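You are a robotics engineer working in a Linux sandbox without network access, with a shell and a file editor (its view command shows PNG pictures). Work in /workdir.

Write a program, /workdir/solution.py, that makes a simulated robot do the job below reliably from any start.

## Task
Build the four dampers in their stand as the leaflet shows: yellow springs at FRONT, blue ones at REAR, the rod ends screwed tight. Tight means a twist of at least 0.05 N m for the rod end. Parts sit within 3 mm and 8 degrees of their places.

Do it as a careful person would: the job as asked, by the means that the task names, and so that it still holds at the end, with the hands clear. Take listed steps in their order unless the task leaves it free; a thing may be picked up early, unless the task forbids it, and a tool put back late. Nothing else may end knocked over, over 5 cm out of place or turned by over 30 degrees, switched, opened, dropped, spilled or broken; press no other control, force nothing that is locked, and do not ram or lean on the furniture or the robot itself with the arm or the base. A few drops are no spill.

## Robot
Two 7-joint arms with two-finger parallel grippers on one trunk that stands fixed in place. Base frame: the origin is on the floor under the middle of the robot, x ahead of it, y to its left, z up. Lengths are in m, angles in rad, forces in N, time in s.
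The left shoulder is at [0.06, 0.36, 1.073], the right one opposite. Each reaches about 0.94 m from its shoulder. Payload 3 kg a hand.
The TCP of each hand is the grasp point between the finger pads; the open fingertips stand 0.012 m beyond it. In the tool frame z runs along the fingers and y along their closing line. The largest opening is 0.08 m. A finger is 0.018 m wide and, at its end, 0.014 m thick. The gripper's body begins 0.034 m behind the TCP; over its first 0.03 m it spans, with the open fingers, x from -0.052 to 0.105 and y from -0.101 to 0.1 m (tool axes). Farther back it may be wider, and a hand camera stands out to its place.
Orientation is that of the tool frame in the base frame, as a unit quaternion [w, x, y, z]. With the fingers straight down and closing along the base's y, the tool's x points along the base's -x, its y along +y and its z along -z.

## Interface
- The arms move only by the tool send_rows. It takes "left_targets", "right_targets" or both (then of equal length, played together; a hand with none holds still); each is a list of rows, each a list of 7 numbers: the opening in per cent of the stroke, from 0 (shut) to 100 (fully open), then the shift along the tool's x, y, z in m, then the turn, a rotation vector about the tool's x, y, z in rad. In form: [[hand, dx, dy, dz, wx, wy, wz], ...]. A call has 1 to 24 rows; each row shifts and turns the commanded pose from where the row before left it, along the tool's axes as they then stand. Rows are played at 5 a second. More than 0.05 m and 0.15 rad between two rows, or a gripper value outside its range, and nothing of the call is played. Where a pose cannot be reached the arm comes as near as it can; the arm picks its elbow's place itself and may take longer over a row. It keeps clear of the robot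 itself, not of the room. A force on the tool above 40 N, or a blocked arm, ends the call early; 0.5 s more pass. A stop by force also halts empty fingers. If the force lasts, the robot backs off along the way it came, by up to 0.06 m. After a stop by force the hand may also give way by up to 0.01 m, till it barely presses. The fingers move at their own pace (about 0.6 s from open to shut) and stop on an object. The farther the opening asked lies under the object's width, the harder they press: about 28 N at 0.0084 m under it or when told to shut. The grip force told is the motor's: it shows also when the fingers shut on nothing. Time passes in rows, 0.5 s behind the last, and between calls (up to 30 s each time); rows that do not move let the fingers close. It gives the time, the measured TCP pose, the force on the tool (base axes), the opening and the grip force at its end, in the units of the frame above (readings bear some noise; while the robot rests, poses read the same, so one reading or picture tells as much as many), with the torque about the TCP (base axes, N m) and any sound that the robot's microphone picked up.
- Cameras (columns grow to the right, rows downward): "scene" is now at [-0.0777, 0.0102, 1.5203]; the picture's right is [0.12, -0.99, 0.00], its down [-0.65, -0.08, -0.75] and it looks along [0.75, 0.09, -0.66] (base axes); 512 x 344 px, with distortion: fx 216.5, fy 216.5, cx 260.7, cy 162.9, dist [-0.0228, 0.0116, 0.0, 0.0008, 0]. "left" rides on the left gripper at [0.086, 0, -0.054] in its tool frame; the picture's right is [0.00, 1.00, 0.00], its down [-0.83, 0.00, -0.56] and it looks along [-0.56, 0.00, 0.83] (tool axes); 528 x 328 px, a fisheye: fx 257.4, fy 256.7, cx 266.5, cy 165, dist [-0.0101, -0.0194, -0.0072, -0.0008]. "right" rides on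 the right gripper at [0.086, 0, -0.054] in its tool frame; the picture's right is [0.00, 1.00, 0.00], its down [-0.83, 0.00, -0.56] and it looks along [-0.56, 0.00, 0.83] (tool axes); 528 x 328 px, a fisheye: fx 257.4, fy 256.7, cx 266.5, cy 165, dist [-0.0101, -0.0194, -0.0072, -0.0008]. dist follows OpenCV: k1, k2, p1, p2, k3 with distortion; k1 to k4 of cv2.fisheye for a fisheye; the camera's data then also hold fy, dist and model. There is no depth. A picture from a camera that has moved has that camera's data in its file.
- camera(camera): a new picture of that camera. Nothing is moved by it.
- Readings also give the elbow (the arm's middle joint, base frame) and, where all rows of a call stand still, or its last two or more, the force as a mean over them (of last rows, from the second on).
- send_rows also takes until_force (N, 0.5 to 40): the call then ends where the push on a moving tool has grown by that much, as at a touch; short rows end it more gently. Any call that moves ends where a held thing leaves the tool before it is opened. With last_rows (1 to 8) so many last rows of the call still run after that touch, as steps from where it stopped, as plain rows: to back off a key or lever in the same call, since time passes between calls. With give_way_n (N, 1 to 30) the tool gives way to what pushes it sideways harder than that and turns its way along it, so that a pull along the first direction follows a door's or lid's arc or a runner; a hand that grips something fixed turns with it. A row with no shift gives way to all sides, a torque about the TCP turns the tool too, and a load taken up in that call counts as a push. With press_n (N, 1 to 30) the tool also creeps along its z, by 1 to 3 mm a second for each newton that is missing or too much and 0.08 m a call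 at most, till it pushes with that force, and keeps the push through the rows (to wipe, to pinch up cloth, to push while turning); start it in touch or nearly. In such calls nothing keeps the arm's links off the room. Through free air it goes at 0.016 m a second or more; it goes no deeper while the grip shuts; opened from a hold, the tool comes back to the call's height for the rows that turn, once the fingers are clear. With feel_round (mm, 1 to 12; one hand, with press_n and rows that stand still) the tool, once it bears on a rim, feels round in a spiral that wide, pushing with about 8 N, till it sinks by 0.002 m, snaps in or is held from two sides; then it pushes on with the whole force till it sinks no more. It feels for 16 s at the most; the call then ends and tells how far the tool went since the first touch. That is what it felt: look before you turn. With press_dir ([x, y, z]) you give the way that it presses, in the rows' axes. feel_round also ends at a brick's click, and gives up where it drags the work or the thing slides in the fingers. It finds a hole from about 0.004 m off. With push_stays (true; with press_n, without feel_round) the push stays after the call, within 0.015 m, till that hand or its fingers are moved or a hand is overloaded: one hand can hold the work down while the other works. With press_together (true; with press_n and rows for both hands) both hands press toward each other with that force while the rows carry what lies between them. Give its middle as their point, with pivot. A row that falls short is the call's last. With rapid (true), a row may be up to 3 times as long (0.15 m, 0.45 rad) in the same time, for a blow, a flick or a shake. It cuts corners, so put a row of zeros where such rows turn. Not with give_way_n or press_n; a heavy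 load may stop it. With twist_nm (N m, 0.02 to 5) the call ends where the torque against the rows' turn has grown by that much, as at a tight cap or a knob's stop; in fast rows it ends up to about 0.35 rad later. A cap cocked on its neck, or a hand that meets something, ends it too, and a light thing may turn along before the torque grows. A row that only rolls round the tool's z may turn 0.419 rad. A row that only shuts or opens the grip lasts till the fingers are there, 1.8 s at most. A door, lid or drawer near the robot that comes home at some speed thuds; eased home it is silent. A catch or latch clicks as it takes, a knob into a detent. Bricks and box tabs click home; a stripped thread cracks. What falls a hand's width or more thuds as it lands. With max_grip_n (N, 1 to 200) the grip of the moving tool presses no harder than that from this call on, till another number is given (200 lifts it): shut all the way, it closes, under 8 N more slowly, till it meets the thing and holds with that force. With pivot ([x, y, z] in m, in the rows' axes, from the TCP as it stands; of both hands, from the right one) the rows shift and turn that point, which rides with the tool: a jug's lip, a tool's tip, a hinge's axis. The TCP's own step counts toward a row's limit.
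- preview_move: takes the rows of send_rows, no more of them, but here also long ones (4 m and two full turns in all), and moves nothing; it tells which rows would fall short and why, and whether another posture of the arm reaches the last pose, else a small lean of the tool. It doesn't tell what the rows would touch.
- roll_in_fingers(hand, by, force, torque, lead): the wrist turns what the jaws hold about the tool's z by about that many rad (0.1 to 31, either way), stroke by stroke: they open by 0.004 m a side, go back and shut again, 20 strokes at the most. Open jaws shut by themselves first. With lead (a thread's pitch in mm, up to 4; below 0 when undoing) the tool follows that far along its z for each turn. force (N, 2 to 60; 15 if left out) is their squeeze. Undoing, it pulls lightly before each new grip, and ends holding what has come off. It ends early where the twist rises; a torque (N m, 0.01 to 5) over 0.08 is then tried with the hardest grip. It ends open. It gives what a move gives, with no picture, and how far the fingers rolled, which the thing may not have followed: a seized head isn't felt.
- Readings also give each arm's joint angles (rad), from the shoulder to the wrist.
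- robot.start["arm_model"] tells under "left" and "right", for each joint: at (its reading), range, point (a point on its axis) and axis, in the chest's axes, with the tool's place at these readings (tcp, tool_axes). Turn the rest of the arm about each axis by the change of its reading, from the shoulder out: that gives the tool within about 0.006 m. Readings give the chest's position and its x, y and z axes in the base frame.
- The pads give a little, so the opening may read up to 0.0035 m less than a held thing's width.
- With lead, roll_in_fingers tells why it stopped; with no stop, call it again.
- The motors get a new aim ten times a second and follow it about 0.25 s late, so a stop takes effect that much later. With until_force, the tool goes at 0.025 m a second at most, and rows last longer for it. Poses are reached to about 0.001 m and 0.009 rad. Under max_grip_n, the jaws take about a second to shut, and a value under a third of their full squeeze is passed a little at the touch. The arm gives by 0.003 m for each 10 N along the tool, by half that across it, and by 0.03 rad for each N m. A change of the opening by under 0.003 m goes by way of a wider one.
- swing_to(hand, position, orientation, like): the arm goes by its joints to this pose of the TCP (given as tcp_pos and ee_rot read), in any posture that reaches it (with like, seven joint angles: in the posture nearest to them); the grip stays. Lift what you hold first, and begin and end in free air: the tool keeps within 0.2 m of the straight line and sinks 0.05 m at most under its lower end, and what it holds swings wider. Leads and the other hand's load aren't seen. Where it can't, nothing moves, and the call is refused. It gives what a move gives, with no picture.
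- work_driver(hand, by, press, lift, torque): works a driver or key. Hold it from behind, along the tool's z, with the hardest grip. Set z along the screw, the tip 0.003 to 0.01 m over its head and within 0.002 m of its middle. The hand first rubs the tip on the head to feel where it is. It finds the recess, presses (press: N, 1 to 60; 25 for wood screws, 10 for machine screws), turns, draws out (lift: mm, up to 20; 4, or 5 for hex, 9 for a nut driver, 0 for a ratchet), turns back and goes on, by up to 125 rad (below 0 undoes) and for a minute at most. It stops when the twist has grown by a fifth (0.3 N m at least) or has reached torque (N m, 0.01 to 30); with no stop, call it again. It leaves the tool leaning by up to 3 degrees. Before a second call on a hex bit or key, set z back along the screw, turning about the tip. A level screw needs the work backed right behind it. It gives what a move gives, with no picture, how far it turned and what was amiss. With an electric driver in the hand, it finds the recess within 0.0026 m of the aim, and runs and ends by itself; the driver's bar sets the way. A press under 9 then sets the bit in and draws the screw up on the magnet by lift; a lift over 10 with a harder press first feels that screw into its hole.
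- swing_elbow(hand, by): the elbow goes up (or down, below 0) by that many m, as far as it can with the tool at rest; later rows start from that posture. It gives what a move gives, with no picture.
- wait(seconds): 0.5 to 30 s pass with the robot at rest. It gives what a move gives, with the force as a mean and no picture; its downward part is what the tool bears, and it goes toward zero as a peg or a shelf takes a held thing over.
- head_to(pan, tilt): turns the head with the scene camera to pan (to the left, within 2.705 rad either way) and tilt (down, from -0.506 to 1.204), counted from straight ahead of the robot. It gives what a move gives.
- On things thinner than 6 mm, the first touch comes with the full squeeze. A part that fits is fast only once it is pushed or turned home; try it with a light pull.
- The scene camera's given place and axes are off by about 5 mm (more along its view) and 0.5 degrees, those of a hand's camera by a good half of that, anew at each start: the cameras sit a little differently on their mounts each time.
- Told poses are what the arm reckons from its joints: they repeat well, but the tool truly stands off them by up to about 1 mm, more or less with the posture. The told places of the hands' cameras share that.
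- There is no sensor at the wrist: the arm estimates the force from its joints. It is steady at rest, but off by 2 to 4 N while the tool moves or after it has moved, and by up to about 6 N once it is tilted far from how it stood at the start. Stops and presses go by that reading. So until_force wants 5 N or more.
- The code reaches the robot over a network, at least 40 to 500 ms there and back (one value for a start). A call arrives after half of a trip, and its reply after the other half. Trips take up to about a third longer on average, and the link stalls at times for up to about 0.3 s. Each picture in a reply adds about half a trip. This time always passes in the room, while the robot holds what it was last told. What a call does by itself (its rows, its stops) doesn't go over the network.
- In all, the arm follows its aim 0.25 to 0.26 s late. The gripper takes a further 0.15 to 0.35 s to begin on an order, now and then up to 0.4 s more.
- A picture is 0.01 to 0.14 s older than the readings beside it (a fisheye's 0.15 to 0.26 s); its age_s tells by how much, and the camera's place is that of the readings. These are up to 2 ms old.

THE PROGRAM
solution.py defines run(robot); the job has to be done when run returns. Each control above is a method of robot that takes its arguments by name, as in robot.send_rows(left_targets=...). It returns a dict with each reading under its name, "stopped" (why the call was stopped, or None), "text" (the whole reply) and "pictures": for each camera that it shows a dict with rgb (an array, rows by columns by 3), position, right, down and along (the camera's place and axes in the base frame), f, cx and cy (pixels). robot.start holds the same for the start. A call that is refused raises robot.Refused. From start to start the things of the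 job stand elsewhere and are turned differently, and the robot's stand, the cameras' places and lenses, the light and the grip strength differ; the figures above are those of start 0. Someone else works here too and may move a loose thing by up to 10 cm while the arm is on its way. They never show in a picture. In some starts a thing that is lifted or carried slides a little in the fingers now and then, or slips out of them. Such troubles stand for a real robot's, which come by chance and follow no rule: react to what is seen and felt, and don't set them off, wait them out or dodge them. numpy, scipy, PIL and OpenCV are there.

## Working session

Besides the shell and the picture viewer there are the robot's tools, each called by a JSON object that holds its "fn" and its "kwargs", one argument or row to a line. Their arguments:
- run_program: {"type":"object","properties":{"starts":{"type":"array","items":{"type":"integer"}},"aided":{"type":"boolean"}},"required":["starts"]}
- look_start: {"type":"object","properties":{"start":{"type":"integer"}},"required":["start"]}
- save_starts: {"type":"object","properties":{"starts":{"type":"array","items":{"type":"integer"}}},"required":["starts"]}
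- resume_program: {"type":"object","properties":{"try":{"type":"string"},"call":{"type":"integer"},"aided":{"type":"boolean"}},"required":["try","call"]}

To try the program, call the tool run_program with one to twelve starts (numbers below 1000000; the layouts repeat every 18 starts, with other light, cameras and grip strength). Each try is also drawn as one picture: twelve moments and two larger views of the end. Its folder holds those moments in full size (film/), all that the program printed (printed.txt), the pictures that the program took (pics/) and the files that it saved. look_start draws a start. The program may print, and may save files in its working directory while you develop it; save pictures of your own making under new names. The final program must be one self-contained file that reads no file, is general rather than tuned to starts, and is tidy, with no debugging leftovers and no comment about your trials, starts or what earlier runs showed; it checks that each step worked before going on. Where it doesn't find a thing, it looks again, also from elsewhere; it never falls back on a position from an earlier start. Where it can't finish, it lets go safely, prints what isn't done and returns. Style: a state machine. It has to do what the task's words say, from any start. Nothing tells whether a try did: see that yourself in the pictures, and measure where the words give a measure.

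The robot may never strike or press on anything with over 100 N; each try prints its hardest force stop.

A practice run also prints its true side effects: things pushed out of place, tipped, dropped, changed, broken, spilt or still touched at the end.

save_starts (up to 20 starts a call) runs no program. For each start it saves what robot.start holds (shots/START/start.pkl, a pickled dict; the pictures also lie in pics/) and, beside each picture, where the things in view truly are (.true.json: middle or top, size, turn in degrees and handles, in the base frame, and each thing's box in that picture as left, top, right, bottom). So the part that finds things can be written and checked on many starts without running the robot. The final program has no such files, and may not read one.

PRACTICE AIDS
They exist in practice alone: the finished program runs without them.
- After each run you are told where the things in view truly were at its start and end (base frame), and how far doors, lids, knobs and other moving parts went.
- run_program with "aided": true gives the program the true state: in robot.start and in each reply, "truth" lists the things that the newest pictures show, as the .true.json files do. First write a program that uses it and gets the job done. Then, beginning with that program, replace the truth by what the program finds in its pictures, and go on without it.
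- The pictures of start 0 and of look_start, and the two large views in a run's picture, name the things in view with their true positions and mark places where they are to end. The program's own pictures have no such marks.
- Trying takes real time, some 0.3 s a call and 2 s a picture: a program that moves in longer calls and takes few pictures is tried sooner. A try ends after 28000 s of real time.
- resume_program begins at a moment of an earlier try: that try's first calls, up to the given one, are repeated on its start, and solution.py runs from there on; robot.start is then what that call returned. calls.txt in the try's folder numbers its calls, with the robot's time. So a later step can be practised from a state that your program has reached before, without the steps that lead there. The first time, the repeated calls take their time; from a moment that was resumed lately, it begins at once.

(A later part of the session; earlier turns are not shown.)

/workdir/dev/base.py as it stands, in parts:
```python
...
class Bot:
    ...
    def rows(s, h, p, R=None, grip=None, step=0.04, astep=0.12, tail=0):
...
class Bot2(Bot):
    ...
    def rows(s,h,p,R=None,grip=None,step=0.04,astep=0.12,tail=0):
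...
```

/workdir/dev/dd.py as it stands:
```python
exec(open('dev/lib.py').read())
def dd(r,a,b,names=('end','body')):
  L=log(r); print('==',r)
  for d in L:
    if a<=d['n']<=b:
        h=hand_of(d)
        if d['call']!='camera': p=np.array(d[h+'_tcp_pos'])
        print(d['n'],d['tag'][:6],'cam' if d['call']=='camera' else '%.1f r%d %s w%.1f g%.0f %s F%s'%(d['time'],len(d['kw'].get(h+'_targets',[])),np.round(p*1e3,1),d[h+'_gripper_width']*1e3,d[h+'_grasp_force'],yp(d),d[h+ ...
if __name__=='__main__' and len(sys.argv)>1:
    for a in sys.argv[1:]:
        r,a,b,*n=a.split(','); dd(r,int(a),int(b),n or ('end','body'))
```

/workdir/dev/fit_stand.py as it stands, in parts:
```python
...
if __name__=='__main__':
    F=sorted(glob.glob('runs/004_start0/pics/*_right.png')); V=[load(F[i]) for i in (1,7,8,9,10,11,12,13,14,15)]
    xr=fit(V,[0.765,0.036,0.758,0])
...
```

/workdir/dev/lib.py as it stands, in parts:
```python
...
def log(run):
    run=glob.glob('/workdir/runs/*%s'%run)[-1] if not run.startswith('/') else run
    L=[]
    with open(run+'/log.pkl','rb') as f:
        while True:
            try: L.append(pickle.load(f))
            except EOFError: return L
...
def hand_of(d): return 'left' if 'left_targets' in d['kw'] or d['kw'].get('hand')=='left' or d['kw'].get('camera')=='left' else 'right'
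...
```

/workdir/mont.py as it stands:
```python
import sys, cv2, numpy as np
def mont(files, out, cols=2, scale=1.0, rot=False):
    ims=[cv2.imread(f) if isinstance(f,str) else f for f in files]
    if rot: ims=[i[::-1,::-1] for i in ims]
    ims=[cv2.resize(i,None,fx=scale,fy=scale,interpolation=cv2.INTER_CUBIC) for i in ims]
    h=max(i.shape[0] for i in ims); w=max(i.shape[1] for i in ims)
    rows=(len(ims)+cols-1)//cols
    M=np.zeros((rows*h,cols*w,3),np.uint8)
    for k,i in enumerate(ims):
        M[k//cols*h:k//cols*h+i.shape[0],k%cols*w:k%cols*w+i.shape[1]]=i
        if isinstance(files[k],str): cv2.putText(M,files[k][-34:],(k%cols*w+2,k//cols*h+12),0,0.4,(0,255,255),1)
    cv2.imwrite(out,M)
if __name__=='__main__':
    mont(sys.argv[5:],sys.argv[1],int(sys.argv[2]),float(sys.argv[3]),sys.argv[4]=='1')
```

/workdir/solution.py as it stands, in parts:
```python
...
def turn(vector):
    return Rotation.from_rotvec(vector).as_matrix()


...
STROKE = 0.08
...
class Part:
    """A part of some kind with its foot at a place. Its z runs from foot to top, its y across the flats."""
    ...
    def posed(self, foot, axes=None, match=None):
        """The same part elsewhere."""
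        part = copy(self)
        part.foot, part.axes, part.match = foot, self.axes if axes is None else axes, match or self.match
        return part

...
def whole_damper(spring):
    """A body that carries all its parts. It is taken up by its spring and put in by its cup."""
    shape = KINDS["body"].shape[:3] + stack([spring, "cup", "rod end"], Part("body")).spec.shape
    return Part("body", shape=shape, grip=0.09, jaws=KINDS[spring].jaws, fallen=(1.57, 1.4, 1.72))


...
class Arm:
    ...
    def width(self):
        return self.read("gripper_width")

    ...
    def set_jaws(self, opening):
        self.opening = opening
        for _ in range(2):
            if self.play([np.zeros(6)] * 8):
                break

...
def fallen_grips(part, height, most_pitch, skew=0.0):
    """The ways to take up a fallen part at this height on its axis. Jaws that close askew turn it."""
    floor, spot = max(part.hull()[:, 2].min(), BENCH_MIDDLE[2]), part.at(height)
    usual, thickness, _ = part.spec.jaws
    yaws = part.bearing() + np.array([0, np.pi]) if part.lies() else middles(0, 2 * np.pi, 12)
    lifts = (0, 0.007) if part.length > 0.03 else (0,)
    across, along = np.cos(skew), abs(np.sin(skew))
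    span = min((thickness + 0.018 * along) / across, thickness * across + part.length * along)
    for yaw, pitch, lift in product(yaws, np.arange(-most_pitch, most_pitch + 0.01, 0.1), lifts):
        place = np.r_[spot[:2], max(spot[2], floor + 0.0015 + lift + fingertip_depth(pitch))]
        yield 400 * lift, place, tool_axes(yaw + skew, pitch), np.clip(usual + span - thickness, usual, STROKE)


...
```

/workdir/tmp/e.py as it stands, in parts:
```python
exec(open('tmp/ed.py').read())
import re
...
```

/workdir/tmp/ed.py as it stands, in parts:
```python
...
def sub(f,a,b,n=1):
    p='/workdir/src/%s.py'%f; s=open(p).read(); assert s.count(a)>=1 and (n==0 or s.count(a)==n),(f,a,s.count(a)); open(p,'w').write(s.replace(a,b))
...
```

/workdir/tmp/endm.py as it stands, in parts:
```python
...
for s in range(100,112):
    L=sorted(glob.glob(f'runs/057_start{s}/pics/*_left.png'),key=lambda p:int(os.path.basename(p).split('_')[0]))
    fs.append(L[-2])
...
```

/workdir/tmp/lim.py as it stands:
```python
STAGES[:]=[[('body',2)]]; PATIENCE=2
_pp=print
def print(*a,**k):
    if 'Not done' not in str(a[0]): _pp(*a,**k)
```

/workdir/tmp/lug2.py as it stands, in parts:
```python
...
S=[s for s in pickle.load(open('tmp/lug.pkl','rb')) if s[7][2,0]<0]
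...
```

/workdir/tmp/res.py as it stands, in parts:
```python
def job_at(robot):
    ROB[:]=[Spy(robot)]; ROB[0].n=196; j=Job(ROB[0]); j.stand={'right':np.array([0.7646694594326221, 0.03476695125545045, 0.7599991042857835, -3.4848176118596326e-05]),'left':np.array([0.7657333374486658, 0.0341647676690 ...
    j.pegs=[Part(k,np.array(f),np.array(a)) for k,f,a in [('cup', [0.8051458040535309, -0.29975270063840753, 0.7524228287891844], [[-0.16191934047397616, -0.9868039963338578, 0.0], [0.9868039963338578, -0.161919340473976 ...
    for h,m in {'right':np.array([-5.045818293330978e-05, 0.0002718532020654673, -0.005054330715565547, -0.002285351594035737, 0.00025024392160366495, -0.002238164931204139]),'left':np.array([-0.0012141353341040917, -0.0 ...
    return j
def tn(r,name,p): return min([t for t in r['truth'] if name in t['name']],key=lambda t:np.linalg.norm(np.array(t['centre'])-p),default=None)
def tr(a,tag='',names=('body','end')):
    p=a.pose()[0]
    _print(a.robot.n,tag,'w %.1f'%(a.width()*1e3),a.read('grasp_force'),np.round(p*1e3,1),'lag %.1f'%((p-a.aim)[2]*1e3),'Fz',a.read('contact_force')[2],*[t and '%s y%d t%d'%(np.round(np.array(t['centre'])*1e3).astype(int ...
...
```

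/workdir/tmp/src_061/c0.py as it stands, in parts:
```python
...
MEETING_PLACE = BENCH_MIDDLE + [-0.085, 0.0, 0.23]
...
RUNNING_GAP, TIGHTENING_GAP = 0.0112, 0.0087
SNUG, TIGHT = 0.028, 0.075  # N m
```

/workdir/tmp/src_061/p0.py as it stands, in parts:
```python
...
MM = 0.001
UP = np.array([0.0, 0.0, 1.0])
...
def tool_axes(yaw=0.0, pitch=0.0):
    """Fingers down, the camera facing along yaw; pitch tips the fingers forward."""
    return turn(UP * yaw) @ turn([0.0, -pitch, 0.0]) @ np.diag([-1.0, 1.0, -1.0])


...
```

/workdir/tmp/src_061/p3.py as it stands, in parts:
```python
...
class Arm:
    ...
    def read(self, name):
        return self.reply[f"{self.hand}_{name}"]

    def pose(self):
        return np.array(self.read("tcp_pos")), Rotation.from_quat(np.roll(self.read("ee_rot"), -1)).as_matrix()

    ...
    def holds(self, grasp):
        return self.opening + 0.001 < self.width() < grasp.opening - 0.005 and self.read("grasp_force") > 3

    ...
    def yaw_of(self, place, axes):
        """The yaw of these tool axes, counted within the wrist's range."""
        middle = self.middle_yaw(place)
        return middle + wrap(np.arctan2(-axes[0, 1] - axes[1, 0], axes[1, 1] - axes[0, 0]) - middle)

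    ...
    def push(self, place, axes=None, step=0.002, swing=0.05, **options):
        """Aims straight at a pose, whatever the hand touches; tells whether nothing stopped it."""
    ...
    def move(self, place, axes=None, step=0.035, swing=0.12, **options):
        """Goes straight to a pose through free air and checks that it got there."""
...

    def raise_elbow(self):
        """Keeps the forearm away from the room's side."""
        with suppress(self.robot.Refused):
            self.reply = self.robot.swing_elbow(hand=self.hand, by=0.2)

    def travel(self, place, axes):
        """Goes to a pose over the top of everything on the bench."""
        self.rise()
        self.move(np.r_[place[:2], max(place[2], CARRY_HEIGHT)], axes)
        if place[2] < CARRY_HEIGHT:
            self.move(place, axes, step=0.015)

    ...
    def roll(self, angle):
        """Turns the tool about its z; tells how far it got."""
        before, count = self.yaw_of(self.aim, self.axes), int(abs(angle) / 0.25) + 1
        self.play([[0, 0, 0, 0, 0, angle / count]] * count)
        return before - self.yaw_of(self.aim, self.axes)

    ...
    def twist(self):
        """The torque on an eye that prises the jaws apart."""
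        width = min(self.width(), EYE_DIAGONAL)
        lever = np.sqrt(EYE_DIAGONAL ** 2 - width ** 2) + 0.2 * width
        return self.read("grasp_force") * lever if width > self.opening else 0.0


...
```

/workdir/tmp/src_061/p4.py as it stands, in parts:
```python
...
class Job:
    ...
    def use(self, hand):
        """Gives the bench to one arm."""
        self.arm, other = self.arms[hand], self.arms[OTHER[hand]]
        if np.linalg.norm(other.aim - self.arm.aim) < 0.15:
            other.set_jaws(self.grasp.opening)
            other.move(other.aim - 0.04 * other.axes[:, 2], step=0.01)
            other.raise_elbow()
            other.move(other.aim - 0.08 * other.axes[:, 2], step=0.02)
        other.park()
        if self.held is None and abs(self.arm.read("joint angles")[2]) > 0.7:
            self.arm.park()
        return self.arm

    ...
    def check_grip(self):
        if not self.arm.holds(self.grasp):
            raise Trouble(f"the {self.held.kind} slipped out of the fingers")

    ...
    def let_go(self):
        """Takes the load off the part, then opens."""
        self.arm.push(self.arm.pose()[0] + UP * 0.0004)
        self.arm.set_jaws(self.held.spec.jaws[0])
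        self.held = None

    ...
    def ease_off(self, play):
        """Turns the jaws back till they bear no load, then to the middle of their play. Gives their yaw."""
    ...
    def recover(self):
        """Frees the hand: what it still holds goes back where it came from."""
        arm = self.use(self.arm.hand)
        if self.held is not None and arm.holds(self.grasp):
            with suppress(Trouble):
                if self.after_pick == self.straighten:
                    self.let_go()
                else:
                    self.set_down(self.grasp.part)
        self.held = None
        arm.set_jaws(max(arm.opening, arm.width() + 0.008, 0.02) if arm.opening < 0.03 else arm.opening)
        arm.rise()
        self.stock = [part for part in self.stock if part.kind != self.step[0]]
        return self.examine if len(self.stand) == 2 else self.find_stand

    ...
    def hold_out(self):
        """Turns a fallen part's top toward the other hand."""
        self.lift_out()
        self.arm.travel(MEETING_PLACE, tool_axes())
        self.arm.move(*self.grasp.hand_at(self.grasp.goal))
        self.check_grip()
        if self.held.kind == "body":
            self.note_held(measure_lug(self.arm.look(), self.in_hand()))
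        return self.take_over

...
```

```bash
cd /workdir && grep "GRASP\|measure_stray\|find_again" runs/063_start119/notes.txt | cut -c1-160; python3 dev/dd.py 063_start119,229,240,body | cut -c1-150; python3 - <<'E'
exec(open('dev/lib.py').read())
for d in log('063_start119'):
    if d['n'] in (237,238): print(d['left_joint angles'],d['left_torque'],[t for t in d['truth'] if 'body' in t['name'] and abs(t['centre'][0]-0.832)<0.004])
E
```

```text
231 find_stray body 2 measure_stray fit body m 0.70 [817.5  51.2 755.6] yaw -73 lean 97 err [ 1  0 -1] y34 t97
231 find_stray body 2 GRASP lay_aside left [817.5  51.2 755.6] cost 12.6 open 28 -73/22 -40/22 [613.6 -54.3 755.8] w 79.8
234 pick_part body 2 find_again fit body m 0.63 [817.6  50.6 755.6] yaw -73 lean 97 err [ 1 -1 -1] y34 t97
264 find_stray body 2 measure_stray fit body m 0.72 [816.5  50.5 757.2] yaw -71 lean 99 err [1 0 0] y49 t97
264 find_stray body 2 GRASP lay_aside left [816.5  50.5 757.2] cost 20.1 open 28 -70/22 -40/22 [613.7 -54.4 757.4] w 80.0
267 pick_part body 2 find_again fit body m 0.53 [816.7  52.2 757.2] yaw -71 lean 99 err [1 1 0] y49 t97
== 063_start119
[0.154, 1.353, 0.421, 0.826, -0.087, 0.784, -1.012] [-0.21, 0.43, 0.2] [{'name': 'damper body', 'centre': [0.832, 0.007, 0.75], 'size': [0.026, 0.026, 0.097], 'yaw': 48.0, 'tilt': 97, 'foot_top_z': [0.729, 0.771]}]
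[0.154, 1.353, 0.421, 0.826, -0.087, 0.784, -1.012] [-0.23, 0.47, 0.22] [{'name': 'damper body', 'centre': [0.831, 0.006, 0.75], 'size': [0.026, 0.026, 0.097], 'yaw': 48.0, 'tilt': 97, 'foot_top_z': [0.729, 0.771]}]Traceback (most recent call last):
  File "/workdir/dev/dd.py", line 11, in <module>
    r,a,b,*n=a.split(','); dd(r,int(a),int(b),n or ('end','body'))
                           ~~^^^^^^^^^^^^^^^^^^^^^^^^^^^^^^^^^^^^^
  File "/workdir/dev/dd.py", line 8, in dd
    print(d['n'],d['tag'][:6],'cam' if d['call']=='camera' else '%.1f r%d %s w%.1f g%.0f %s F%s'%(d['time'],len(d['kw'].get(h+'_targets',[])),np.round(p*1e3,1),d[h+'_gripper_width']*1e3,d[h+'_grasp_force'],yp(d),d[h+'_contact_force']),*[t and '%s y%d t%d'%((np.array(t['centre'])*1e3).astype(int),t['yaw'],t['tilt']) for t in [tnear(d,n,p) for n in names]],(d.get('stopped') or '')[11:60])
                                                                                                                                                                                                                                                                                                                                                 ^
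UnboundLocalError: cannot access local variable 'p' where it is not associated with a value
```

```bash
cd /workdir && python3 dev/dd.py 063_start119,232,240,body 063_start119,266,272,body | cut -c1-150
```

```text
== 063_start119
232 pick_p 556.2 r16 [822.3  35.2 930.3] w28.1 g0 -72/23 F[-0.7, 0.3, 0.0] [765 -49 797] y90 t0 
233 pick_p 559.2 r10 [821.9  34.9 803.4] w28.1 g0 -72/23 F[0.7, 0.2, 0.3] [830   6 751] y34 t97 
234 pick_p cam [830   6 751] y34 t97 
235 pick_p 561.2 r2 [822.5  34.5 790.6] w28.1 g0 -73/23 F[-0.1, -0.4, -0.3] [830   6 751] y34 t97 
236 pick_p 563.6 r7 [823.7  33.6 763.4] w28.1 g0 -73/22 F[-0.2, -0.7, 0.9] [832   7 750] y47 t97 
237 pick_p 565.0 r2 [822.4  33.8 763.1] w28.1 g0 -73/22 F[1.3, -0.8, -0.7] [832   7 750] y48 t97 
238 pick_p 568.1 r8 [822.4  33.8 763.1] w24.4 g35 -73/22 F[1.2, -0.5, -0.9] [831   6 750] y48 t97 
239 recove 571.0 r8 [822.4  33.8 763.1] w32.3 g0 -73/22 F[0.9, 0.0, -0.7] [831   6 750] y49 t97 
240 recove 575.0 r15 [821.6  34.6 930.1] w32.3 g0 -73/22 F[0.0, -0.2, 0.0] [765 -49 797] y90 t0 
== 063_start119
266 pick_p 643.5 r10 [822.3  34.  802.8] w28.3 g0 -70/22 F[-0.5, -1.0, -2.3] [831   6 750] y49 t97 
267 pick_p cam [831   6 750] y49 t97 
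268 pick_p 645.5 r2 [821.5  36.4 791.2] w28.3 g0 -71/22 F[-0.6, 1.2, -2.1] [831   6 750] y49 t97 
269 pick_p 647.9 r7 [821.9  35.5 762.8] w28.3 g0 -71/22 F[0.1, -0.7, 0.4] [831   6 750] y49 t97 
270 pick_p 649.2 r2 [822.   35.5 762.9] w28.3 g0 -71/22 F[0.2, -0.4, 0.3] [831   6 750] y49 t97 
271 pick_p 652.0 r8 [822.   35.6 762.9] w24.4 g35 -71/22 F[0.6, 0.1, 0.0] [831   6 750] y47 t97 
272 recove 655.0 r8 [822.   35.6 762.8] w32.3 g0 -71/22 F[0.6, -0.6, -0.3] [832   7 750] y49 t97 
```

```bash
cd /workdir && python3 - <<'E'
exec(open('tmp/ed.py').read())
import subprocess
f=subprocess.getoutput('grep -l "def fallen_grips" src/*.py')[4:-3]
sub(f,'''    usual, thickness, _ = part.spec.jaws
''','''    usual, slim, _ = part.spec.jaws
    thickness = max(2 * radius for z, radius, half, axis, _ in part.shape
                    if axis == 2 and abs(z - height) < half + 0.01)
''')
sub(f,'np.clip(usual + span - thickness, usual, STROKE)','np.clip(usual + span - slim, usual, STROKE)')
sub('p4','''        self.arm.set_jaws(self.held.spec.jaws[0])
''','''        self.arm.set_jaws(max(self.held.spec.jaws[0], self.arm.width() + 0.008))
''')
E
sed -i 's/PATIENCE=2/PATIENCE=4/' tmp/lim.py; ./mk.sh src/p4.py; python3 - <<'E'
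import solution as S, numpy as np
for p in [S.Part(k) for k in S.KINDS]+[S.whole_damper('blue spring')]:
    q=p.posed(np.array([.7,0,.76]),S.turn([1.57,0,0]))
    print(p.kind,[round(next(S.fallen_grips(q,h,0))[3]*1e3,1) for h in (p.spec.low_grip,.36*p.length/2,.95*p.length/2,1.15*p.length/2)])
E
./mk.sh src/p4.py dev/spy.py dev/dbg.py tmp/lim.py tmp/res119.py; ls runs/062_start118/pics | grep png | sort -n | awk -F_ '$1>=55 && $1<=330' | sed 's/_left.png/L/;s/_right.png/R/' | tr '\n' ' '
```

```text
body [np.float64(28.2), np.float64(36.2), np.float64(28.2), np.float64(28.2)]
yellow spring [np.float64(34.1), np.float64(34.1), np.float64(34.1), np.float64(34.1)]
blue spring [np.float64(34.1), np.float64(34.1), np.float64(34.1), np.float64(34.1)]
cup [np.float64(34.0), np.float64(34.0), np.float64(34.0), np.float64(34.0)]
rod end [np.float64(22.0), np.float64(22.0), np.float64(22.0), np.float64(22.0)]
body [np.float64(34.1), np.float64(35.7), np.float64(34.1), np.float64(34.1)]
057L 059L 061L 065L 078L 097L 102L 116L 119L 121L 124L 126L 128L 130L 133L 135L 138L 140L 142L 146L 153L 155L 157L 160L 162L 164L 166L 168L 171L 174L 176L 178L 182L 188L 191L 193L 195L 197L 199L 202L 204L 206L 209L 211L 213L 217L 223L 225L 227L 230L 232L 234L 236L 238L 240L 243L 245L 247L 250L 257L 259L 261L 263L 266L 268L 270L 272L 274L 277L 279L 281L 283L 285L 287L 293L 302L 305L 307L 309L 311L 313L 315L 317L 319L 322L 324L 326L 329L 
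```

{"fn": "resume_program", "kwargs": {
  "try": "062_start119",
  "call": 196,
  "aided": true
}}

```text
start 119: the program ran to its end; ended at 947 s after 194 calls; force stops 0; side effects: none; picture: runs/064_start119/film.png
truly, at the start (base frame, m): damper body middle [0.821, 0.387, 0.793], turned -88.0 degrees; damper spring middle [0.741, 0.393, 0.778], turned -102.0 degrees; spring cup middle [0.784, -0.17, 0.758], turned -81.0 degrees; damper body middle [0.823, 0.343, 0.793], turned -88.0 degrees; damper spring middle [0.722, 0.307, 0.778], turned -102.0 degrees; spring cup middle [0.791, -0.213, 0.758], turned -81.0 degrees; damper body middle [0.824, 0.299, 0.793], turned -88.0 degrees; damper spring middle [0.713, 0.264, 0.778], turned -102.0 degrees; spring cup middle [0.798, -0.256, 0.758], turned -81.0 degrees; damper body middle [0.825, 0.255, 0.793], turned -88.0 degrees; damper spring middle [0.732, 0.35, 0.778], turned -102.0 degrees; spring cup middle [0.805, -0.3, 0.758], turned -81.0 degrees; rod end middle [0.741, -0.177, 0.765], turned -81.0 degrees; rod end middle [0.748, -0.22, 0.765], turned -81.0 degrees; rod end middle [0.755, -0.263, 0.765], turned -81.0 degrees; rod end middle [0.762, -0.307, 0.765], turned -81.0 degrees
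truly, at the end (base frame, m): damper body middle [0.765, -0.049, 0.797], turned 90.0 degrees; damper spring middle [0.741, 0.393, 0.778], turned -102.0 degrees; spring cup middle [0.784, -0.17, 0.758], turned -81.0 degrees; damper body middle [0.67, -0.097, 0.751], turned -89.0 degrees; damper spring middle [0.722, 0.307, 0.778], turned -102.0 degrees; spring cup middle [0.791, -0.213, 0.758], turned -81.0 degrees; damper body middle [0.824, 0.299, 0.793], turned -88.0 degrees; damper spring middle [0.713, 0.264, 0.778], turned -102.0 degrees; spring cup middle [0.798, -0.256, 0.758], turned -81.0 degrees; damper body middle [0.825, 0.255, 0.793], turned -88.0 degrees; damper spring middle [0.732, 0.35, 0.778], turned -102.0 degrees; spring cup middle [0.805, -0.3, 0.758], turned -81.0 degrees; rod end middle [0.741, -0.177, 0.765], turned -81.0 degrees; rod end middle [0.748, -0.22, 0.765], turned -81.0 degrees; rod end middle [0.755, -0.263, 0.765], turned -81.0 degrees; rod end middle [0.762, -0.307, 0.765], turned -81.0 degrees
296 body 2 :: STOP stopped in row 20 (left hand): the held thing left the tool
298 body 2 :: carry_part: the body slipped out of the fingers
381 body 2 :: STOP stopped in row 10 (left hand): the held thing left the tool
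384 body 2 :: hold_out: the body slipped out of the fingers
386 body 2 :: STOP stopped in row 4 (left hand): the arm was blocked
386 body 2 :: examine: the left hand did not get to [0.5 0.5 1. ]
387 body 2 :: STOP stopped in row 2 (left hand): the arm was blocked (forearm on something outside)
387 body 2 :: recover: the left hand did not get to [0.5 0.5 1. ]
388 body 2 :: STOP stopped in row 2 (left hand): the arm was blocked (forearm on something outside)
388 body 2 :: recover: the left hand did not get to [0.5 0.5 1. ]
389 body 2 :: STOP stopped in row 2 (left hand): the arm was blocked (forearm on something outside)
389 body 2 :: recover: the left hand did not get to [0.5 0.5 1. ]
390 body 2 :: STOP stopped in row 2 (left hand): the arm was blocked (forearm on something outside)
390 body 2 :: finish: the left hand did not get to [0.5 0.5 1. ]
```

```bash
cd /workdir && python3 - <<'E'
exec(open('dev/lib.py').read())
for d in log('064_start119'):
    if d['call']!='camera' and (376<=d['n']<=388 or 266<=d['n']<=298):
        print(d['n'],d['tag'][:8],d['call'][:7],*['%s tcp%s el%s j3 %.1f F%.0f'%(h[0],np.round(d[h+'_tcp_pos'],2),np.round(d[h+'_elbow'],2),d[h+'_joint angles'][2],np.linalg.norm(d[h+'_contact_force'])) for h in ('left','right') if h+'_targets' in d['kw'] or d['kw'].get('hand')==h])
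E
grep GRASP runs/064_start119/notes.txt | cut -c1-140 | grep -v find_stray
```

```text
267 find_str send_ro r tcp[ 0.65 -0.1   0.93] el[ 0.26 -0.3   1.32] j3 0.2 F0
269 pick_par send_ro r tcp[ 0.64 -0.08  0.93] el[ 0.24 -0.24  1.32] j3 -0.3 F1
270 pick_par send_ro r tcp[ 0.64 -0.08  0.79] el[ 0.28 -0.21  1.26] j3 -0.2 F1
272 pick_par send_ro r tcp[ 0.64 -0.08  0.78] el[ 0.29 -0.21  1.25] j3 -0.2 F1
273 pick_par send_ro r tcp[ 0.64 -0.08  0.75] el[ 0.3  -0.21  1.24] j3 -0.2 F1
274 pick_par send_ro r tcp[ 0.64 -0.08  0.75] el[ 0.3  -0.21  1.24] j3 -0.2 F1
275 pick_par send_ro r tcp[ 0.64 -0.08  0.75] el[ 0.3  -0.21  1.24] j3 -0.2 F1
276 hold_out send_ro r tcp[ 0.64 -0.08  0.78] el[ 0.29 -0.21  1.25] j3 -0.2 F0
277 hold_out send_ro r tcp[ 0.64 -0.08  0.93] el[ 0.24 -0.24  1.32] j3 -0.2 F1
278 hold_out send_ro r tcp[0.65 0.03 0.97] el[ 0.26 -0.22  1.29] j3 -0.1 F1
279 hold_out send_ro r tcp[0.65 0.03 0.97] el[ 0.34 -0.38  1.24] j3 0.8 F3
281 take_ove send_ro l tcp[0.65 0.05 1.08] el[0.23 0.31 1.35] j3 0.4 F2
283 take_ove send_ro l tcp[0.65 0.05 1.08] el[0.23 0.3  1.35] j3 0.3 F1
285 take_ove send_ro l tcp[0.65 0.05 1.09] el[0.23 0.3  1.35] j3 0.2 F2
287 take_ove send_ro l tcp[0.65 0.05 1.09] el[0.21 0.29 1.36] j3 0.1 F2
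288 take_ove send_ro l tcp[0.65 0.04 1.03] el[0.23 0.29 1.34] j3 0.1 F1
289 take_ove send_ro l tcp[0.65 0.04 1.  ] el[0.24 0.28 1.34] j3 0.1 F2
290 take_ove send_ro l tcp[0.65 0.04 1.  ] el[0.24 0.28 1.34] j3 0.1 F2
291 take_ove send_ro l tcp[0.65 0.04 1.  ] el[0.24 0.28 1.34] j3 0.1 F3
292 take_ove send_ro r tcp[0.65 0.03 0.97] el[ 0.34 -0.38  1.24] j3 0.8 F3
293 take_ove send_ro r tcp[ 0.65 -0.    0.97] el[ 0.33 -0.4   1.25] j3 0.8 F2
294 take_ove swing_e r tcp[ 0.65 -0.    0.97] el[ 0.31 -0.33  1.28] j3 0.3 F3
295 take_ove send_ro r tcp[ 0.65 -0.08  0.97] el[ 0.3  -0.36  1.29] j3 0.2 F2
296 take_ove send_ro r tcp[ 0.5  -0.45  1.  ] el[ 0.07 -0.36  1.4 ] j3 0.1 F2
297 take_ove swing_t r tcp[ 0.5  -0.45  1.  ] el[ 0.06 -0.39  1.4 ] j3 -0.4 F1
298 carry_pa send_ro l tcp[0.65 0.04 0.93] el[0.26 0.27 1.32] j3 0.1 F1
376 pick_par send_ro l tcp[ 0.64 -0.09  0.78] el[0.33 0.21 1.18] j3 0.3 F2
377 pick_par send_ro l tcp[ 0.64 -0.09  0.75] el[0.34 0.21 1.16] j3 0.3 F1
378 pick_par send_ro l tcp[ 0.64 -0.09  0.75] el[0.34 0.21 1.16] j3 0.3 F1
379 pick_par send_ro l tcp[ 0.64 -0.09  0.75] el[0.34 0.21 1.16] j3 0.3 F1
380 hold_out send_ro l tcp[ 0.64 -0.09  0.78] el[0.33 0.22 1.18] j3 0.4 F2
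381 hold_out send_ro l tcp[ 0.64 -0.09  0.87] el[0.32 0.23 1.23] j3 0.4 F2
382 hold_out send_ro l tcp[ 0.64 -0.09  0.93] el[0.3  0.23 1.25] j3 0.4 F2
383 hold_out send_ro l tcp[0.65 0.04 0.97] el[0.27 0.3  1.31] j3 0.4 F1
384 hold_out send_ro l tcp[0.65 0.04 0.97] el[0.33 0.55 1.06] j3 1.4 F3
385 recover  send_ro l tcp[0.65 0.04 0.97] el[0.33 0.55 1.06] j3 1.4 F3
386 examine  send_ro l tcp[0.64 0.08 0.97] el[0.31 0.57 1.12] j3 1.4 F1
387 recover  send_ro l tcp[0.63 0.08 0.97] el[0.31 0.57 1.12] j3 1.4 F2
388 recover  send_ro l tcp[0.63 0.07 0.97] el[0.31 0.57 1.12] j3 1.4 F2
238 pick_part body 2 GRASP lay_aside left [817.1  51.  756.1] cost 10.4 open 36 -72/22 -40/22 [613.6 -54.3 756.2] w 24.6
275 pick_part body 2 GRASP hold_out right [615.2 -50.1 756.8] cost 0.6 open 28 -42/0 90/89 [650.   32.1 930.3] w 16.8
291 take_over body 2 GRASP hold_out left [651.4  31.9 931.2] cost 0.3 open 28 1/5 -10/5 [764.7   6.8 749. ] w 16.6
340 pick_part body 2 GRASP lay_aside left [664.9 -26.3 755.6] cost 3.2 open 44 -42/0 0/0 [610.7 -58.1 755.5] w 16.8
379 pick_part body 2 GRASP hold_out left [599.3 -89.3 756.2] cost 0.6 open 28 2/0 -89/89 [650.   37.4 930.3] w 16.8
```

```bash
cd /workdir && python3 - <<'E'
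exec(open('tmp/ed.py').read())
import subprocess
f=subprocess.getoutput('grep -l "def raise_elbow" src/*.py')[4:-3]
sub(f,'''    def raise_elbow(self):
''','''    def elbow_out(self):
        return abs(self.read("joint angles")[2]) > 0.7

    def raise_elbow(self):
''')
sub('p4','''abs(self.arm.read("joint angles")[2]) > 0.7:''','''self.arm.elbow_out():''')
sub('p4','''        arm = self.use(self.arm.hand)
        if self.held is not None and arm.holds(self.grasp):
''','''        if self.arm.elbow_out():
            self.arm.raise_elbow()
        arm = self.use(self.arm.hand)
        if self.held is not None and arm.holds(self.grasp):
''')
sub('p4','''        self.arm.travel(MEETING_PLACE, tool_axes())
''','''        self.arm.travel(MEETING_PLACE, tool_axes())
        self.check_grip()
''')
E
awk '$1>=630 && $1<=656' runs/062_start112/calls.txt | tr '\n' ';'
python3 dev/mkres.py 062_start112 651 && cp tmp/res.py tmp/res112.py && cat > tmp/t.py <<'E'

def run(robot):
    j=job_at(robot); a=j.arm=j.arms['right']; a.opening=RUNNING_GAP
    def snap(tag):
        r=a.robot.camera(camera='right'); a.reply=dict(a.reply,truth=r['truth']); tr(a,tag+' yaw %.0f'%np.degrees(a.yaw_of(*a.pose())))
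    snap('start')
    j.ease_off(0.35); snap('eased')
    p=a.aim.copy()
    for h in (4,8,14):
        a.move(p+UP*h*MM,step=0.004); snap('up%d'%h)
E
./mk.sh src/p4.py dev/spy.py dev/dbg.py tmp/res112.py tmp/t.py
```

```text
630 1050.0 s send_rows;631 1050.2 s camera;632 1051.5 s send_rows;633 1053.2 s send_rows;634 1054.5 s send_rows;635 1056.0 s send_rows;636 1057.2 s send_rows;637 1058.5 s send_rows;638 1059.8 s send_rows;639 1061.1 s send_rows;640 1062.6 s send_rows;641 1064.3 s send_rows;642 1069.8 s send_rows;643 1070.0 s camera;644 1071.3 s send_rows;645 1073.0 s send_rows;646 1074.2 s send_rows;647 1076.2 s send_rows;648 1077.5 s send_rows;649 1078.7 s send_rows;650 1080.0 s send_rows;651 1081.3 s send_rows;652 1082.8 s send_rows;653 1084.5 s send_rows;654 1090.0 s send_rows;655 1090.1 s camera;656 1092.8 s send_rows;
```

{"fn": "resume_program", "kwargs": {
  "try": "062_start112",
  "call": 651,
  "aided": true
}}

```text
start 112: the program ran to its end; ended at 1088 s after 9 calls; force stops 0; side effects: sk end0 is still touched; picture: runs/065_start112/film.png
truly, at the start (base frame, m): damper body middle [0.768, 0.419, 0.793], turned -61.0 degrees; damper spring middle [0.66, 0.295, 0.778], turned -93.0 degrees; spring cup middle [0.662, -0.172, 0.758], turned -63.0 degrees; damper body middle [0.789, 0.38, 0.793], turned -61.0 degrees; damper spring middle [0.655, 0.208, 0.778], turned -93.0 degrees; spring cup middle [0.682, -0.211, 0.758], turned -63.0 degrees; damper body middle [0.811, 0.342, 0.793], turned -61.0 degrees; damper spring middle [0.653, 0.164, 0.778], turned -93.0 degrees; spring cup middle [0.702, -0.25, 0.758], turned -63.0 degrees; damper body middle [0.832, 0.304, 0.793], turned -61.0 degrees; damper spring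 middle [0.658, 0.252, 0.778], turned -93.0 degrees; spring cup middle [0.723, -0.289, 0.758], turned -63.0 degrees; rod end middle [0.623, -0.192, 0.765], turned -63.0 degrees; rod end middle [0.643, -0.231, 0.765], turned -63.0 degrees; rod end middle [0.663, -0.27, 0.765], turned -63.0 degrees; rod end middle [0.683, -0.309, 0.765], turned -63.0 degrees
truly, at the end (base frame, m): damper body middle [0.767, -0.055, 0.813], turned -82.0 degrees; damper spring middle [0.764, 0.118, 0.804], turned -125.0 degrees; spring cup middle [0.768, -0.058, 0.848], turned -45.0 degrees; damper body middle [0.765, 0.007, 0.797], turned -90.0 degrees; damper spring middle [0.765, 0.062, 0.804], turned -130.0 degrees; spring cup middle [0.765, 0.008, 0.832], turned -48.0 degrees; damper body middle [0.765, 0.062, 0.797], turned -89.0 degrees; damper spring middle [0.765, 0.008, 0.804], turned -103.0 degrees; spring cup middle [0.764, 0.062, 0.832], turned -20.0 degrees; damper body middle [0.765, 0.118, 0.797], turned -90.0 degrees; damper spring middle [0.768, -0.055, 0.819], turned -100.0 degrees; spring cup middle [0.765, 0.118, 0.832], turned -21.0 degrees; rod end middle [0.768, -0.06, 0.867], turned -153.0 degrees; rod end middle [0.765, 0.118, 0.856], turned 30.0 degrees; rod end middle [0.765, 0.007, 0.856], turned 10.0 degrees; rod end middle [0.765, 0.062, 0.856], turned 28.0 degrees
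652 start yaw 6 w 11.0 0.1 [765.1 -48.4 869.4] lag 0.0 Fz 2.5 [764, -54, 798] y-100 t6 [763, -59, 852] y-172 t6 
654 eased yaw 25 w 11.0 0.1 [764.3 -47.9 869. ] lag -0.3 Fz 2.2 [766, -53, 798] y-83 t6 [767, -59, 852] y-155 t6 
656 up4 yaw 25 w 11.0 0.1 [764.  -47.9 869.2] lag -0.5 Fz -3.4 [766, -54, 799] y-83 t6 [766, -59, 852] y-154 t6 
658 up8 yaw 25 w 11.5 0.0 [765.4 -51.  879.7] lag 0.5 Fz 0.0 [767, -58, 809] y-83 t5 [768, -62, 863] y-154 t5 
660 up14 yaw 25 w 11.5 0.0 [765.3 -48.5 883.7] lag 0.4 Fz -0.7 [767, -55, 813] y-82 t5 [768, -60, 867] y-153 t5
```

```bash
cd /workdir && cat > tmp/t.py <<'E'

def run(robot):
    j=job_at(robot); a=j.arm=j.arms['right']; a.opening=RUNNING_GAP
    r=a.robot.camera(camera='right'); a.reply=dict(a.reply,truth=r['truth'])
    def snap(tag): tr(a,tag+' yaw %.0f tw %.3f Tz %.2f'%(np.degrees(a.yaw_of(*a.pose())),a.twist(),a.read('torque')[2]))
    snap('start')
    for k in range(5):
        a.roll(0.7); snap('roll')
        if a.twist()>=SNUG or a.width()>=0.0128: break
E
./mk.sh src/p4.py dev/spy.py dev/dbg.py tmp/res112.py tmp/t.py; python3 - <<'E'
exec(open('dev/lib.py').read())
import glob
n=0
for r in sorted(glob.glob('runs/055_*'))[:5]:
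    L=log(r[5:])
    for i,d in enumerate(L[:-1]):
        if d['tag'].startswith('run_down') and L[i+1]['tag'].startswith('tighten'):
            h=hand_of(d); print(r[-2:],' | '.join('%.2f w%.1f g%.0f'%(sum(x[6] for x in e['kw'][h+'_targets']),e[h+'_gripper_width']*1e3,e[h+'_grasp_force']) for e in L[i-6:i] if e['call']=='send_rows'))
E
```

```text
50 0.30 w12.3 g2 | 0.30 w12.7 g3 | -0.10 w12.6 g3 | -0.10 w12.3 g3 | -0.10 w11.4 g0 | -0.35 w11.4 g0
50 0.00 w11.1 g0 | 0.70 w11.4 g0 | 0.70 w11.8 g2 | 0.30 w12.2 g3 | -0.10 w11.8 g2 | -0.10 w11.2 g1
50 0.00 w11.2 g0 | 0.70 w11.6 g2 | 0.30 w12.0 g2 | 0.30 w12.2 g3 | -0.10 w11.8 g1 | -0.35 w11.2 g0
50 0.00 w11.1 g0 | 0.00 w11.1 g0 | 0.70 w11.4 g1 | 0.70 w12.2 g3 | -0.10 w11.8 g2 | -0.10 w11.2 g0
51 0.70 w11.5 g1 | 0.70 w12.6 g4 | -0.10 w12.6 g3 | -0.10 w12.6 g4 | -0.10 w12.3 g2 | -0.10 w11.5 g0
51 0.70 w11.5 g1 | 0.70 w11.9 g2 | 0.30 w12.3 g3 | -0.10 w12.3 g3 | -0.10 w11.9 g1 | -0.35 w11.2 g0
51 0.00 w10.9 g0 | 0.00 w10.9 g0 | 0.70 w11.5 g1 | 0.70 w12.3 g3 | -0.10 w11.5 g2 | -0.10 w11.2 g1
51 0.70 w12.3 g1 | 0.70 w12.6 g3 | -0.10 w12.6 g2 | -0.10 w12.3 g2 | -0.10 w11.9 g1 | -0.35 w11.9 g0
52 0.70 w11.8 g2 | 0.70 w12.6 g4 | -0.10 w12.6 g4 | -0.10 w12.6 g4 | -0.10 w12.2 g2 | -0.10 w11.5 g0
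52 0.00 w11.1 g0 | 0.70 w11.5 g1 | 0.70 w11.8 g2 | 0.30 w11.8 g3 | -0.10 w11.8 g2 | -0.10 w11.1 g0
52 0.00 w11.1 g0 | 0.00 w11.1 g0 | 0.70 w11.5 g1 | 0.70 w11.8 g4 | -0.10 w11.5 g2 | -0.10 w11.1 g0
52 0.70 w11.8 g2 | 0.70 w12.6 g5 | -0.10 w12.6 g5 | -0.10 w12.6 g5 | -0.10 w12.2 g3 | -0.10 w11.8 g1
53 0.70 w11.8 g1 | 0.70 w12.5 g3 | -0.10 w12.5 g3 | -0.10 w12.5 g3 | -0.10 w12.0 g2 | -0.10 w11.5 g1
53 0.70 w11.8 g1 | 0.70 w12.3 g2 | 0.30 w12.6 g4 | -0.10 w12.6 g3 | -0.10 w12.3 g2 | -0.10 w11.8 g0
53 0.70 w11.8 g1 | 0.70 w12.5 g3 | -0.10 w12.5 g3 | -0.10 w12.2 g2 | -0.10 w11.5 g1 | -0.35 w11.4 g0
53 0.30 w11.8 g1 | 0.70 w12.6 g4 | -0.10 w12.6 g4 | -0.10 w12.5 g4 | -0.10 w11.8 g1 | -0.35 w11.4 g0
54 0.70 w11.9 g2 | 0.70 w12.8 g4 | -0.10 w12.8 g3 | -0.10 w12.8 g4 | -0.10 w12.5 g2 | -0.10 w11.3 g0
54 0.00 w11.0 g0 | 0.70 w11.6 g1 | 0.70 w12.5 g3 | -0.10 w12.2 g3 | -0.10 w11.6 g2 | -0.10 w11.0 g0
```

{"fn": "resume_program", "kwargs": {
  "try": "062_start112",
  "call": 646,
  "aided": true
}}

```text
start 112: the program ran to its end; ended at 1078 s after 3 calls; force stops 0; side effects: sk end0 is still touched; picture: runs/066_start112/film.png
truly, at the start (base frame, m): damper body middle [0.768, 0.419, 0.793], turned -61.0 degrees; damper spring middle [0.66, 0.295, 0.778], turned -93.0 degrees; spring cup middle [0.662, -0.172, 0.758], turned -63.0 degrees; damper body middle [0.789, 0.38, 0.793], turned -61.0 degrees; damper spring middle [0.655, 0.208, 0.778], turned -93.0 degrees; spring cup middle [0.682, -0.211, 0.758], turned -63.0 degrees; damper body middle [0.811, 0.342, 0.793], turned -61.0 degrees; damper spring middle [0.653, 0.164, 0.778], turned -93.0 degrees; spring cup middle [0.702, -0.25, 0.758], turned -63.0 degrees; damper body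 middle [0.832, 0.304, 0.793], turned -61.0 degrees; damper spring middle [0.658, 0.252, 0.778], turned -93.0 degrees; spring cup middle [0.723, -0.289, 0.758], turned -63.0 degrees; rod end middle [0.623, -0.192, 0.765], turned -63.0 degrees; rod end middle [0.643, -0.231, 0.765], turned -63.0 degrees; rod end middle [0.663, -0.27, 0.765], turned -63.0 degrees; rod end middle [0.683, -0.309, 0.765], turned -63.0 degrees
truly, at the end (base frame, m): damper body middle [0.765, -0.05, 0.798], turned -97.0 degrees; damper spring middle [0.764, 0.118, 0.804], turned -125.0 degrees; spring cup middle [0.765, -0.05, 0.833], turned -65.0 degrees; damper body middle [0.765, 0.007, 0.797], turned -90.0 degrees; damper spring middle [0.765, 0.062, 0.804], turned -130.0 degrees; spring cup middle [0.765, 0.008, 0.832], turned -48.0 degrees; damper body middle [0.765, 0.062, 0.797], turned -89.0 degrees; damper spring middle [0.765, 0.008, 0.804], turned -103.0 degrees; spring cup middle [0.764, 0.062, 0.832], turned -20.0 degrees; damper body middle [0.765, 0.118, 0.797], turned -90.0 degrees; damper spring middle [0.764, -0.05, 0.804], turned -114.0 degrees; spring cup middle [0.765, 0.118, 0.832], turned -21.0 degrees; rod end middle [0.765, -0.051, 0.852], turned -19.0 degrees; rod end middle [0.765, 0.118, 0.856], turned 30.0 degrees; rod end middle [0.765, 0.007, 0.856], turned 10.0 degrees; rod end middle [0.765, 0.062, 0.856], turned 28.0 degrees
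652 start yaw 206 tw 0.001 Tz -0.08 w 11.8 0.1 [764.8 -50.8 868. ] lag 0.0 Fz 1.6 [765, -49, 797] y-95 t0 [765, -49, 852] y33 t0 
653 roll yaw 166 tw 0.000 Tz -0.18 w 10.7 3.1 [765.1 -51.  867.7] lag -0.3 Fz 0.4 [765, -49, 798] y-95 t0 [765, -49, 852] y-13 t0 
654 roll yaw 126 tw 0.044 Tz -0.04 w 12.5 4.5 [765.1 -50.7 867.8] lag -0.2 Fz 0.5 [765, -50, 798] y-97 t1 [765, -51, 852] y-19 t1
```

```bash
cd /workdir && sed -i 's/a.opening=RUNNING_GAP/a.opening=RUNNING_GAP+0.0006/; /if a.twist()>=SNUG/d' tmp/t.py && ./mk.sh src/p4.py dev/spy.py dev/dbg.py tmp/res112.py tmp/t.py; python3 - <<'E'
exec(open('dev/lib.py').read())
import glob, collections
G=collections.defaultdict(list)
for r in sorted(glob.glob('runs/055_*')):
    L=log(r[5:]); cur=[]
    for i,d in enumerate(L[:-1]):
        if d['tag'].startswith('run_down') and d['call']=='send_rows':
            h=hand_of(d); rows=d['kw'][h+'_targets']; a=sum(x[6] for x in rows)
            if a>0.05 and all(x[1:6]==[0]*5 for x in rows): cur.append((a,d[h+'_grasp_force'],d[h+'_gripper_width']*1e3,rows[0][0]*0.8))
            if L[i+1]['tag'].startswith('tighten'):
                left=0
                for a,g,w,o in cur[::-1]:
                    G[min(int(left/0.5),12)].append((g,w)); left+=a
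                G['o'].append((round(o,1),left)); cur=[]
for k in range(13): print(k*0.5,len(G[k]),'g',np.percentile([x[0] for x in G[k]],[0,10,50,90,100]).round(1),'w',np.percentile([x[1] for x in G[k]],[0,50,90,100]).round(1))
print(collections.Counter(x[0] for x in G['o']),np.percentile([x[1] for x in G['o']],[0,10,50,90,100]).round(1))
E
```

```text
0.0 67 g [1.7 2.2 3.1 4.1 5.9] w [11.8 12.3 12.6 13.3]
0.5 47 g [0.1 0.7 1.3 1.7 2.1] w [11.2 11.7 11.9 12.3]
1.0 31 g [0.4 0.7 0.9 1.3 1.6] w [11.1 11.6 11.8 12.2]
1.5 20 g [0.5 0.6 0.8 1.3 1.6] w [11.3 11.6 11.8 11.9]
2.0 42 g [0.1 0.4 0.9 1.2 1.4] w [11.1 11.5 11.8 12.2]
2.5 30 g [0.2 0.4 0.8 1.2 1.4] w [11.1 11.6 11.8 11.9]
3.0 46 g [0.1 0.5 0.8 1.  1.4] w [11.1 11.5 11.8 11.9]
3.5 16 g [0.4 0.5 0.7 1.  1.2] w [11.3 11.5 11.8 11.9]
4.0 46 g [0.  0.2 0.7 1.2 1.7] w [11.  11.5 11.8 11.9]
4.5 31 g [0.3 0.5 0.8 1.2 1.3] w [11.1 11.7 11.9 11.9]
5.0 22 g [0.4 0.7 0.8 1.1 1.2] w [11.3 11.5 11.8 11.9]
5.5 42 g [0.1 0.6 0.8 1.2 1.9] w [11.1 11.6 11.8 12.2]
6.0 2435 g [0.  0.4 0.8 1.2 2. ] w [11.  11.5 11.8 12.2]
Counter({11.5: 23, 11.8: 13, 11.2: 11}) [ 1.  42.5 42.7 42.9 43.8]
```

{"fn": "resume_program", "kwargs": {
  "try": "062_start112",
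  "call": 646,
  "aided": true
}}

```text
start 112: the program ran to its end; ended at 1083 s after 6 calls; force stops 0; side effects: sk end0 is still touched; picture: runs/067_start112/film.png
truly, at the start (base frame, m): damper body middle [0.768, 0.419, 0.793], turned -61.0 degrees; damper spring middle [0.66, 0.295, 0.778], turned -93.0 degrees; spring cup middle [0.662, -0.172, 0.758], turned -63.0 degrees; damper body middle [0.789, 0.38, 0.793], turned -61.0 degrees; damper spring middle [0.655, 0.208, 0.778], turned -93.0 degrees; spring cup middle [0.682, -0.211, 0.758], turned -63.0 degrees; damper body middle [0.811, 0.342, 0.793], turned -61.0 degrees; damper spring middle [0.653, 0.164, 0.778], turned -93.0 degrees; spring cup middle [0.702, -0.25, 0.758], turned -63.0 degrees; damper body middle [0.832, 0.304, 0.793], turned -61.0 degrees; damper spring middle [0.658, 0.252, 0.778], turned -93.0 degrees; spring cup middle [0.723, -0.289, 0.758], turned -63.0 degrees; rod end middle [0.623, -0.192, 0.765], turned -63.0 degrees; rod end middle [0.643, -0.231, 0.765], turned -63.0 degrees; rod end middle [0.663, -0.27, 0.765], turned -63.0 degrees; rod end middle [0.683, -0.309, 0.765], turned -63.0 degrees
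truly, at the end (base frame, m): damper body middle [0.765, -0.05, 0.798], turned -98.0 degrees; damper spring middle [0.764, 0.118, 0.804], turned -125.0 degrees; spring cup middle [0.765, -0.049, 0.832], turned -65.0 degrees; damper body middle [0.765, 0.007, 0.797], turned -90.0 degrees; damper spring middle [0.765, 0.062, 0.804], turned -130.0 degrees; spring cup middle [0.765, 0.008, 0.832], turned -48.0 degrees; damper body middle [0.765, 0.062, 0.797], turned -89.0 degrees; damper spring middle [0.765, 0.008, 0.804], turned -103.0 degrees; spring cup middle [0.764, 0.062, 0.832], turned -20.0 degrees; damper body middle [0.765, 0.118, 0.797], turned -90.0 degrees; damper spring middle [0.765, -0.05, 0.804], turned -114.0 degrees; spring cup middle [0.765, 0.118, 0.832], turned -21.0 degrees; rod end middle [0.765, -0.05, 0.852], turned -60.0 degrees; rod end middle [0.765, 0.118, 0.856], turned 30.0 degrees; rod end middle [0.765, 0.007, 0.856], turned 10.0 degrees; rod end middle [0.765, 0.062, 0.856], turned 28.0 degrees
652 start yaw 206 tw 0.000 Tz -0.08 w 11.8 0.1 [764.8 -50.8 868. ] lag 0.0 Fz 1.6 [765, -49, 797] y-95 t0 [765, -49, 852] y33 t0 
653 roll yaw 166 tw 0.000 Tz -0.05 w 11.8 0.0 [764.9 -51.2 867.8] lag -0.2 Fz -0.2 [765, -49, 797] y-95 t0 [765, -49, 852] y-15 t0 
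654 roll yaw 126 tw 0.000 Tz -0.14 w 11.2 0.1 [765.3 -51.1 867.9] lag -0.1 Fz 1.6 [765, -50, 797] y-95 t0 [765, -50, 852] y-55 t0 
655 roll yaw 85 tw 0.058 Tz 0.08 w 12.5 5.9 [765.3 -51.4 867.8] lag -0.2 Fz 0.3 [765, -50, 798] y-97 t0 [765, -50, 852] y-57 t0 
656 roll yaw 46 tw 0.100 Tz -0.16 w 12.7 10.5 [765.3 -50.6 867.9] lag -0.1 Fz 0.9 [765, -49, 798] y-95 t0 [765, -49, 852] y-55 t0 
657 roll yaw 5 tw 0.102 Tz -0.21 w 13.5 12.8 [764.9 -50.8 867.9] lag -0.1 Fz 0.4 [765, -50, 798] y-98 t0 [765, -50, 852] y-60 t0
```

```bash
cd /workdir && cat > tmp/t.py <<'E'

def run(robot):
    j=job_at(robot); a=j.arm=j.arms['right']; a.opening=RUNNING_GAP+0.0006
    r=a.robot.camera(camera='right'); a.reply=dict(a.reply,truth=r['truth'])
    def snap(tag):
        p,A=a.pose(); e=tn(a.reply,'end',p)
        tr(a,tag+' eye %s'%np.round((e['centre']-p)@A*1e3))
    snap('start')
    j.ease_off(0.35); snap('eased')
    p=a.aim.copy()
    for h in (2,4,6,8):
        a.push(p-UP*h*MM); snap('down%d'%h)
    a.push(p); snap('back')
    a.set_jaws(0); snap('shut')
    a.set_jaws(0.012); snap('12')
    a.set_jaws(0.02); snap('20')
    a.set_jaws(0.03); snap('30')
E
./mk.sh src/p4.py dev/spy.py dev/dbg.py tmp/res112.py tmp/t.py
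```

```text
(no output)
```

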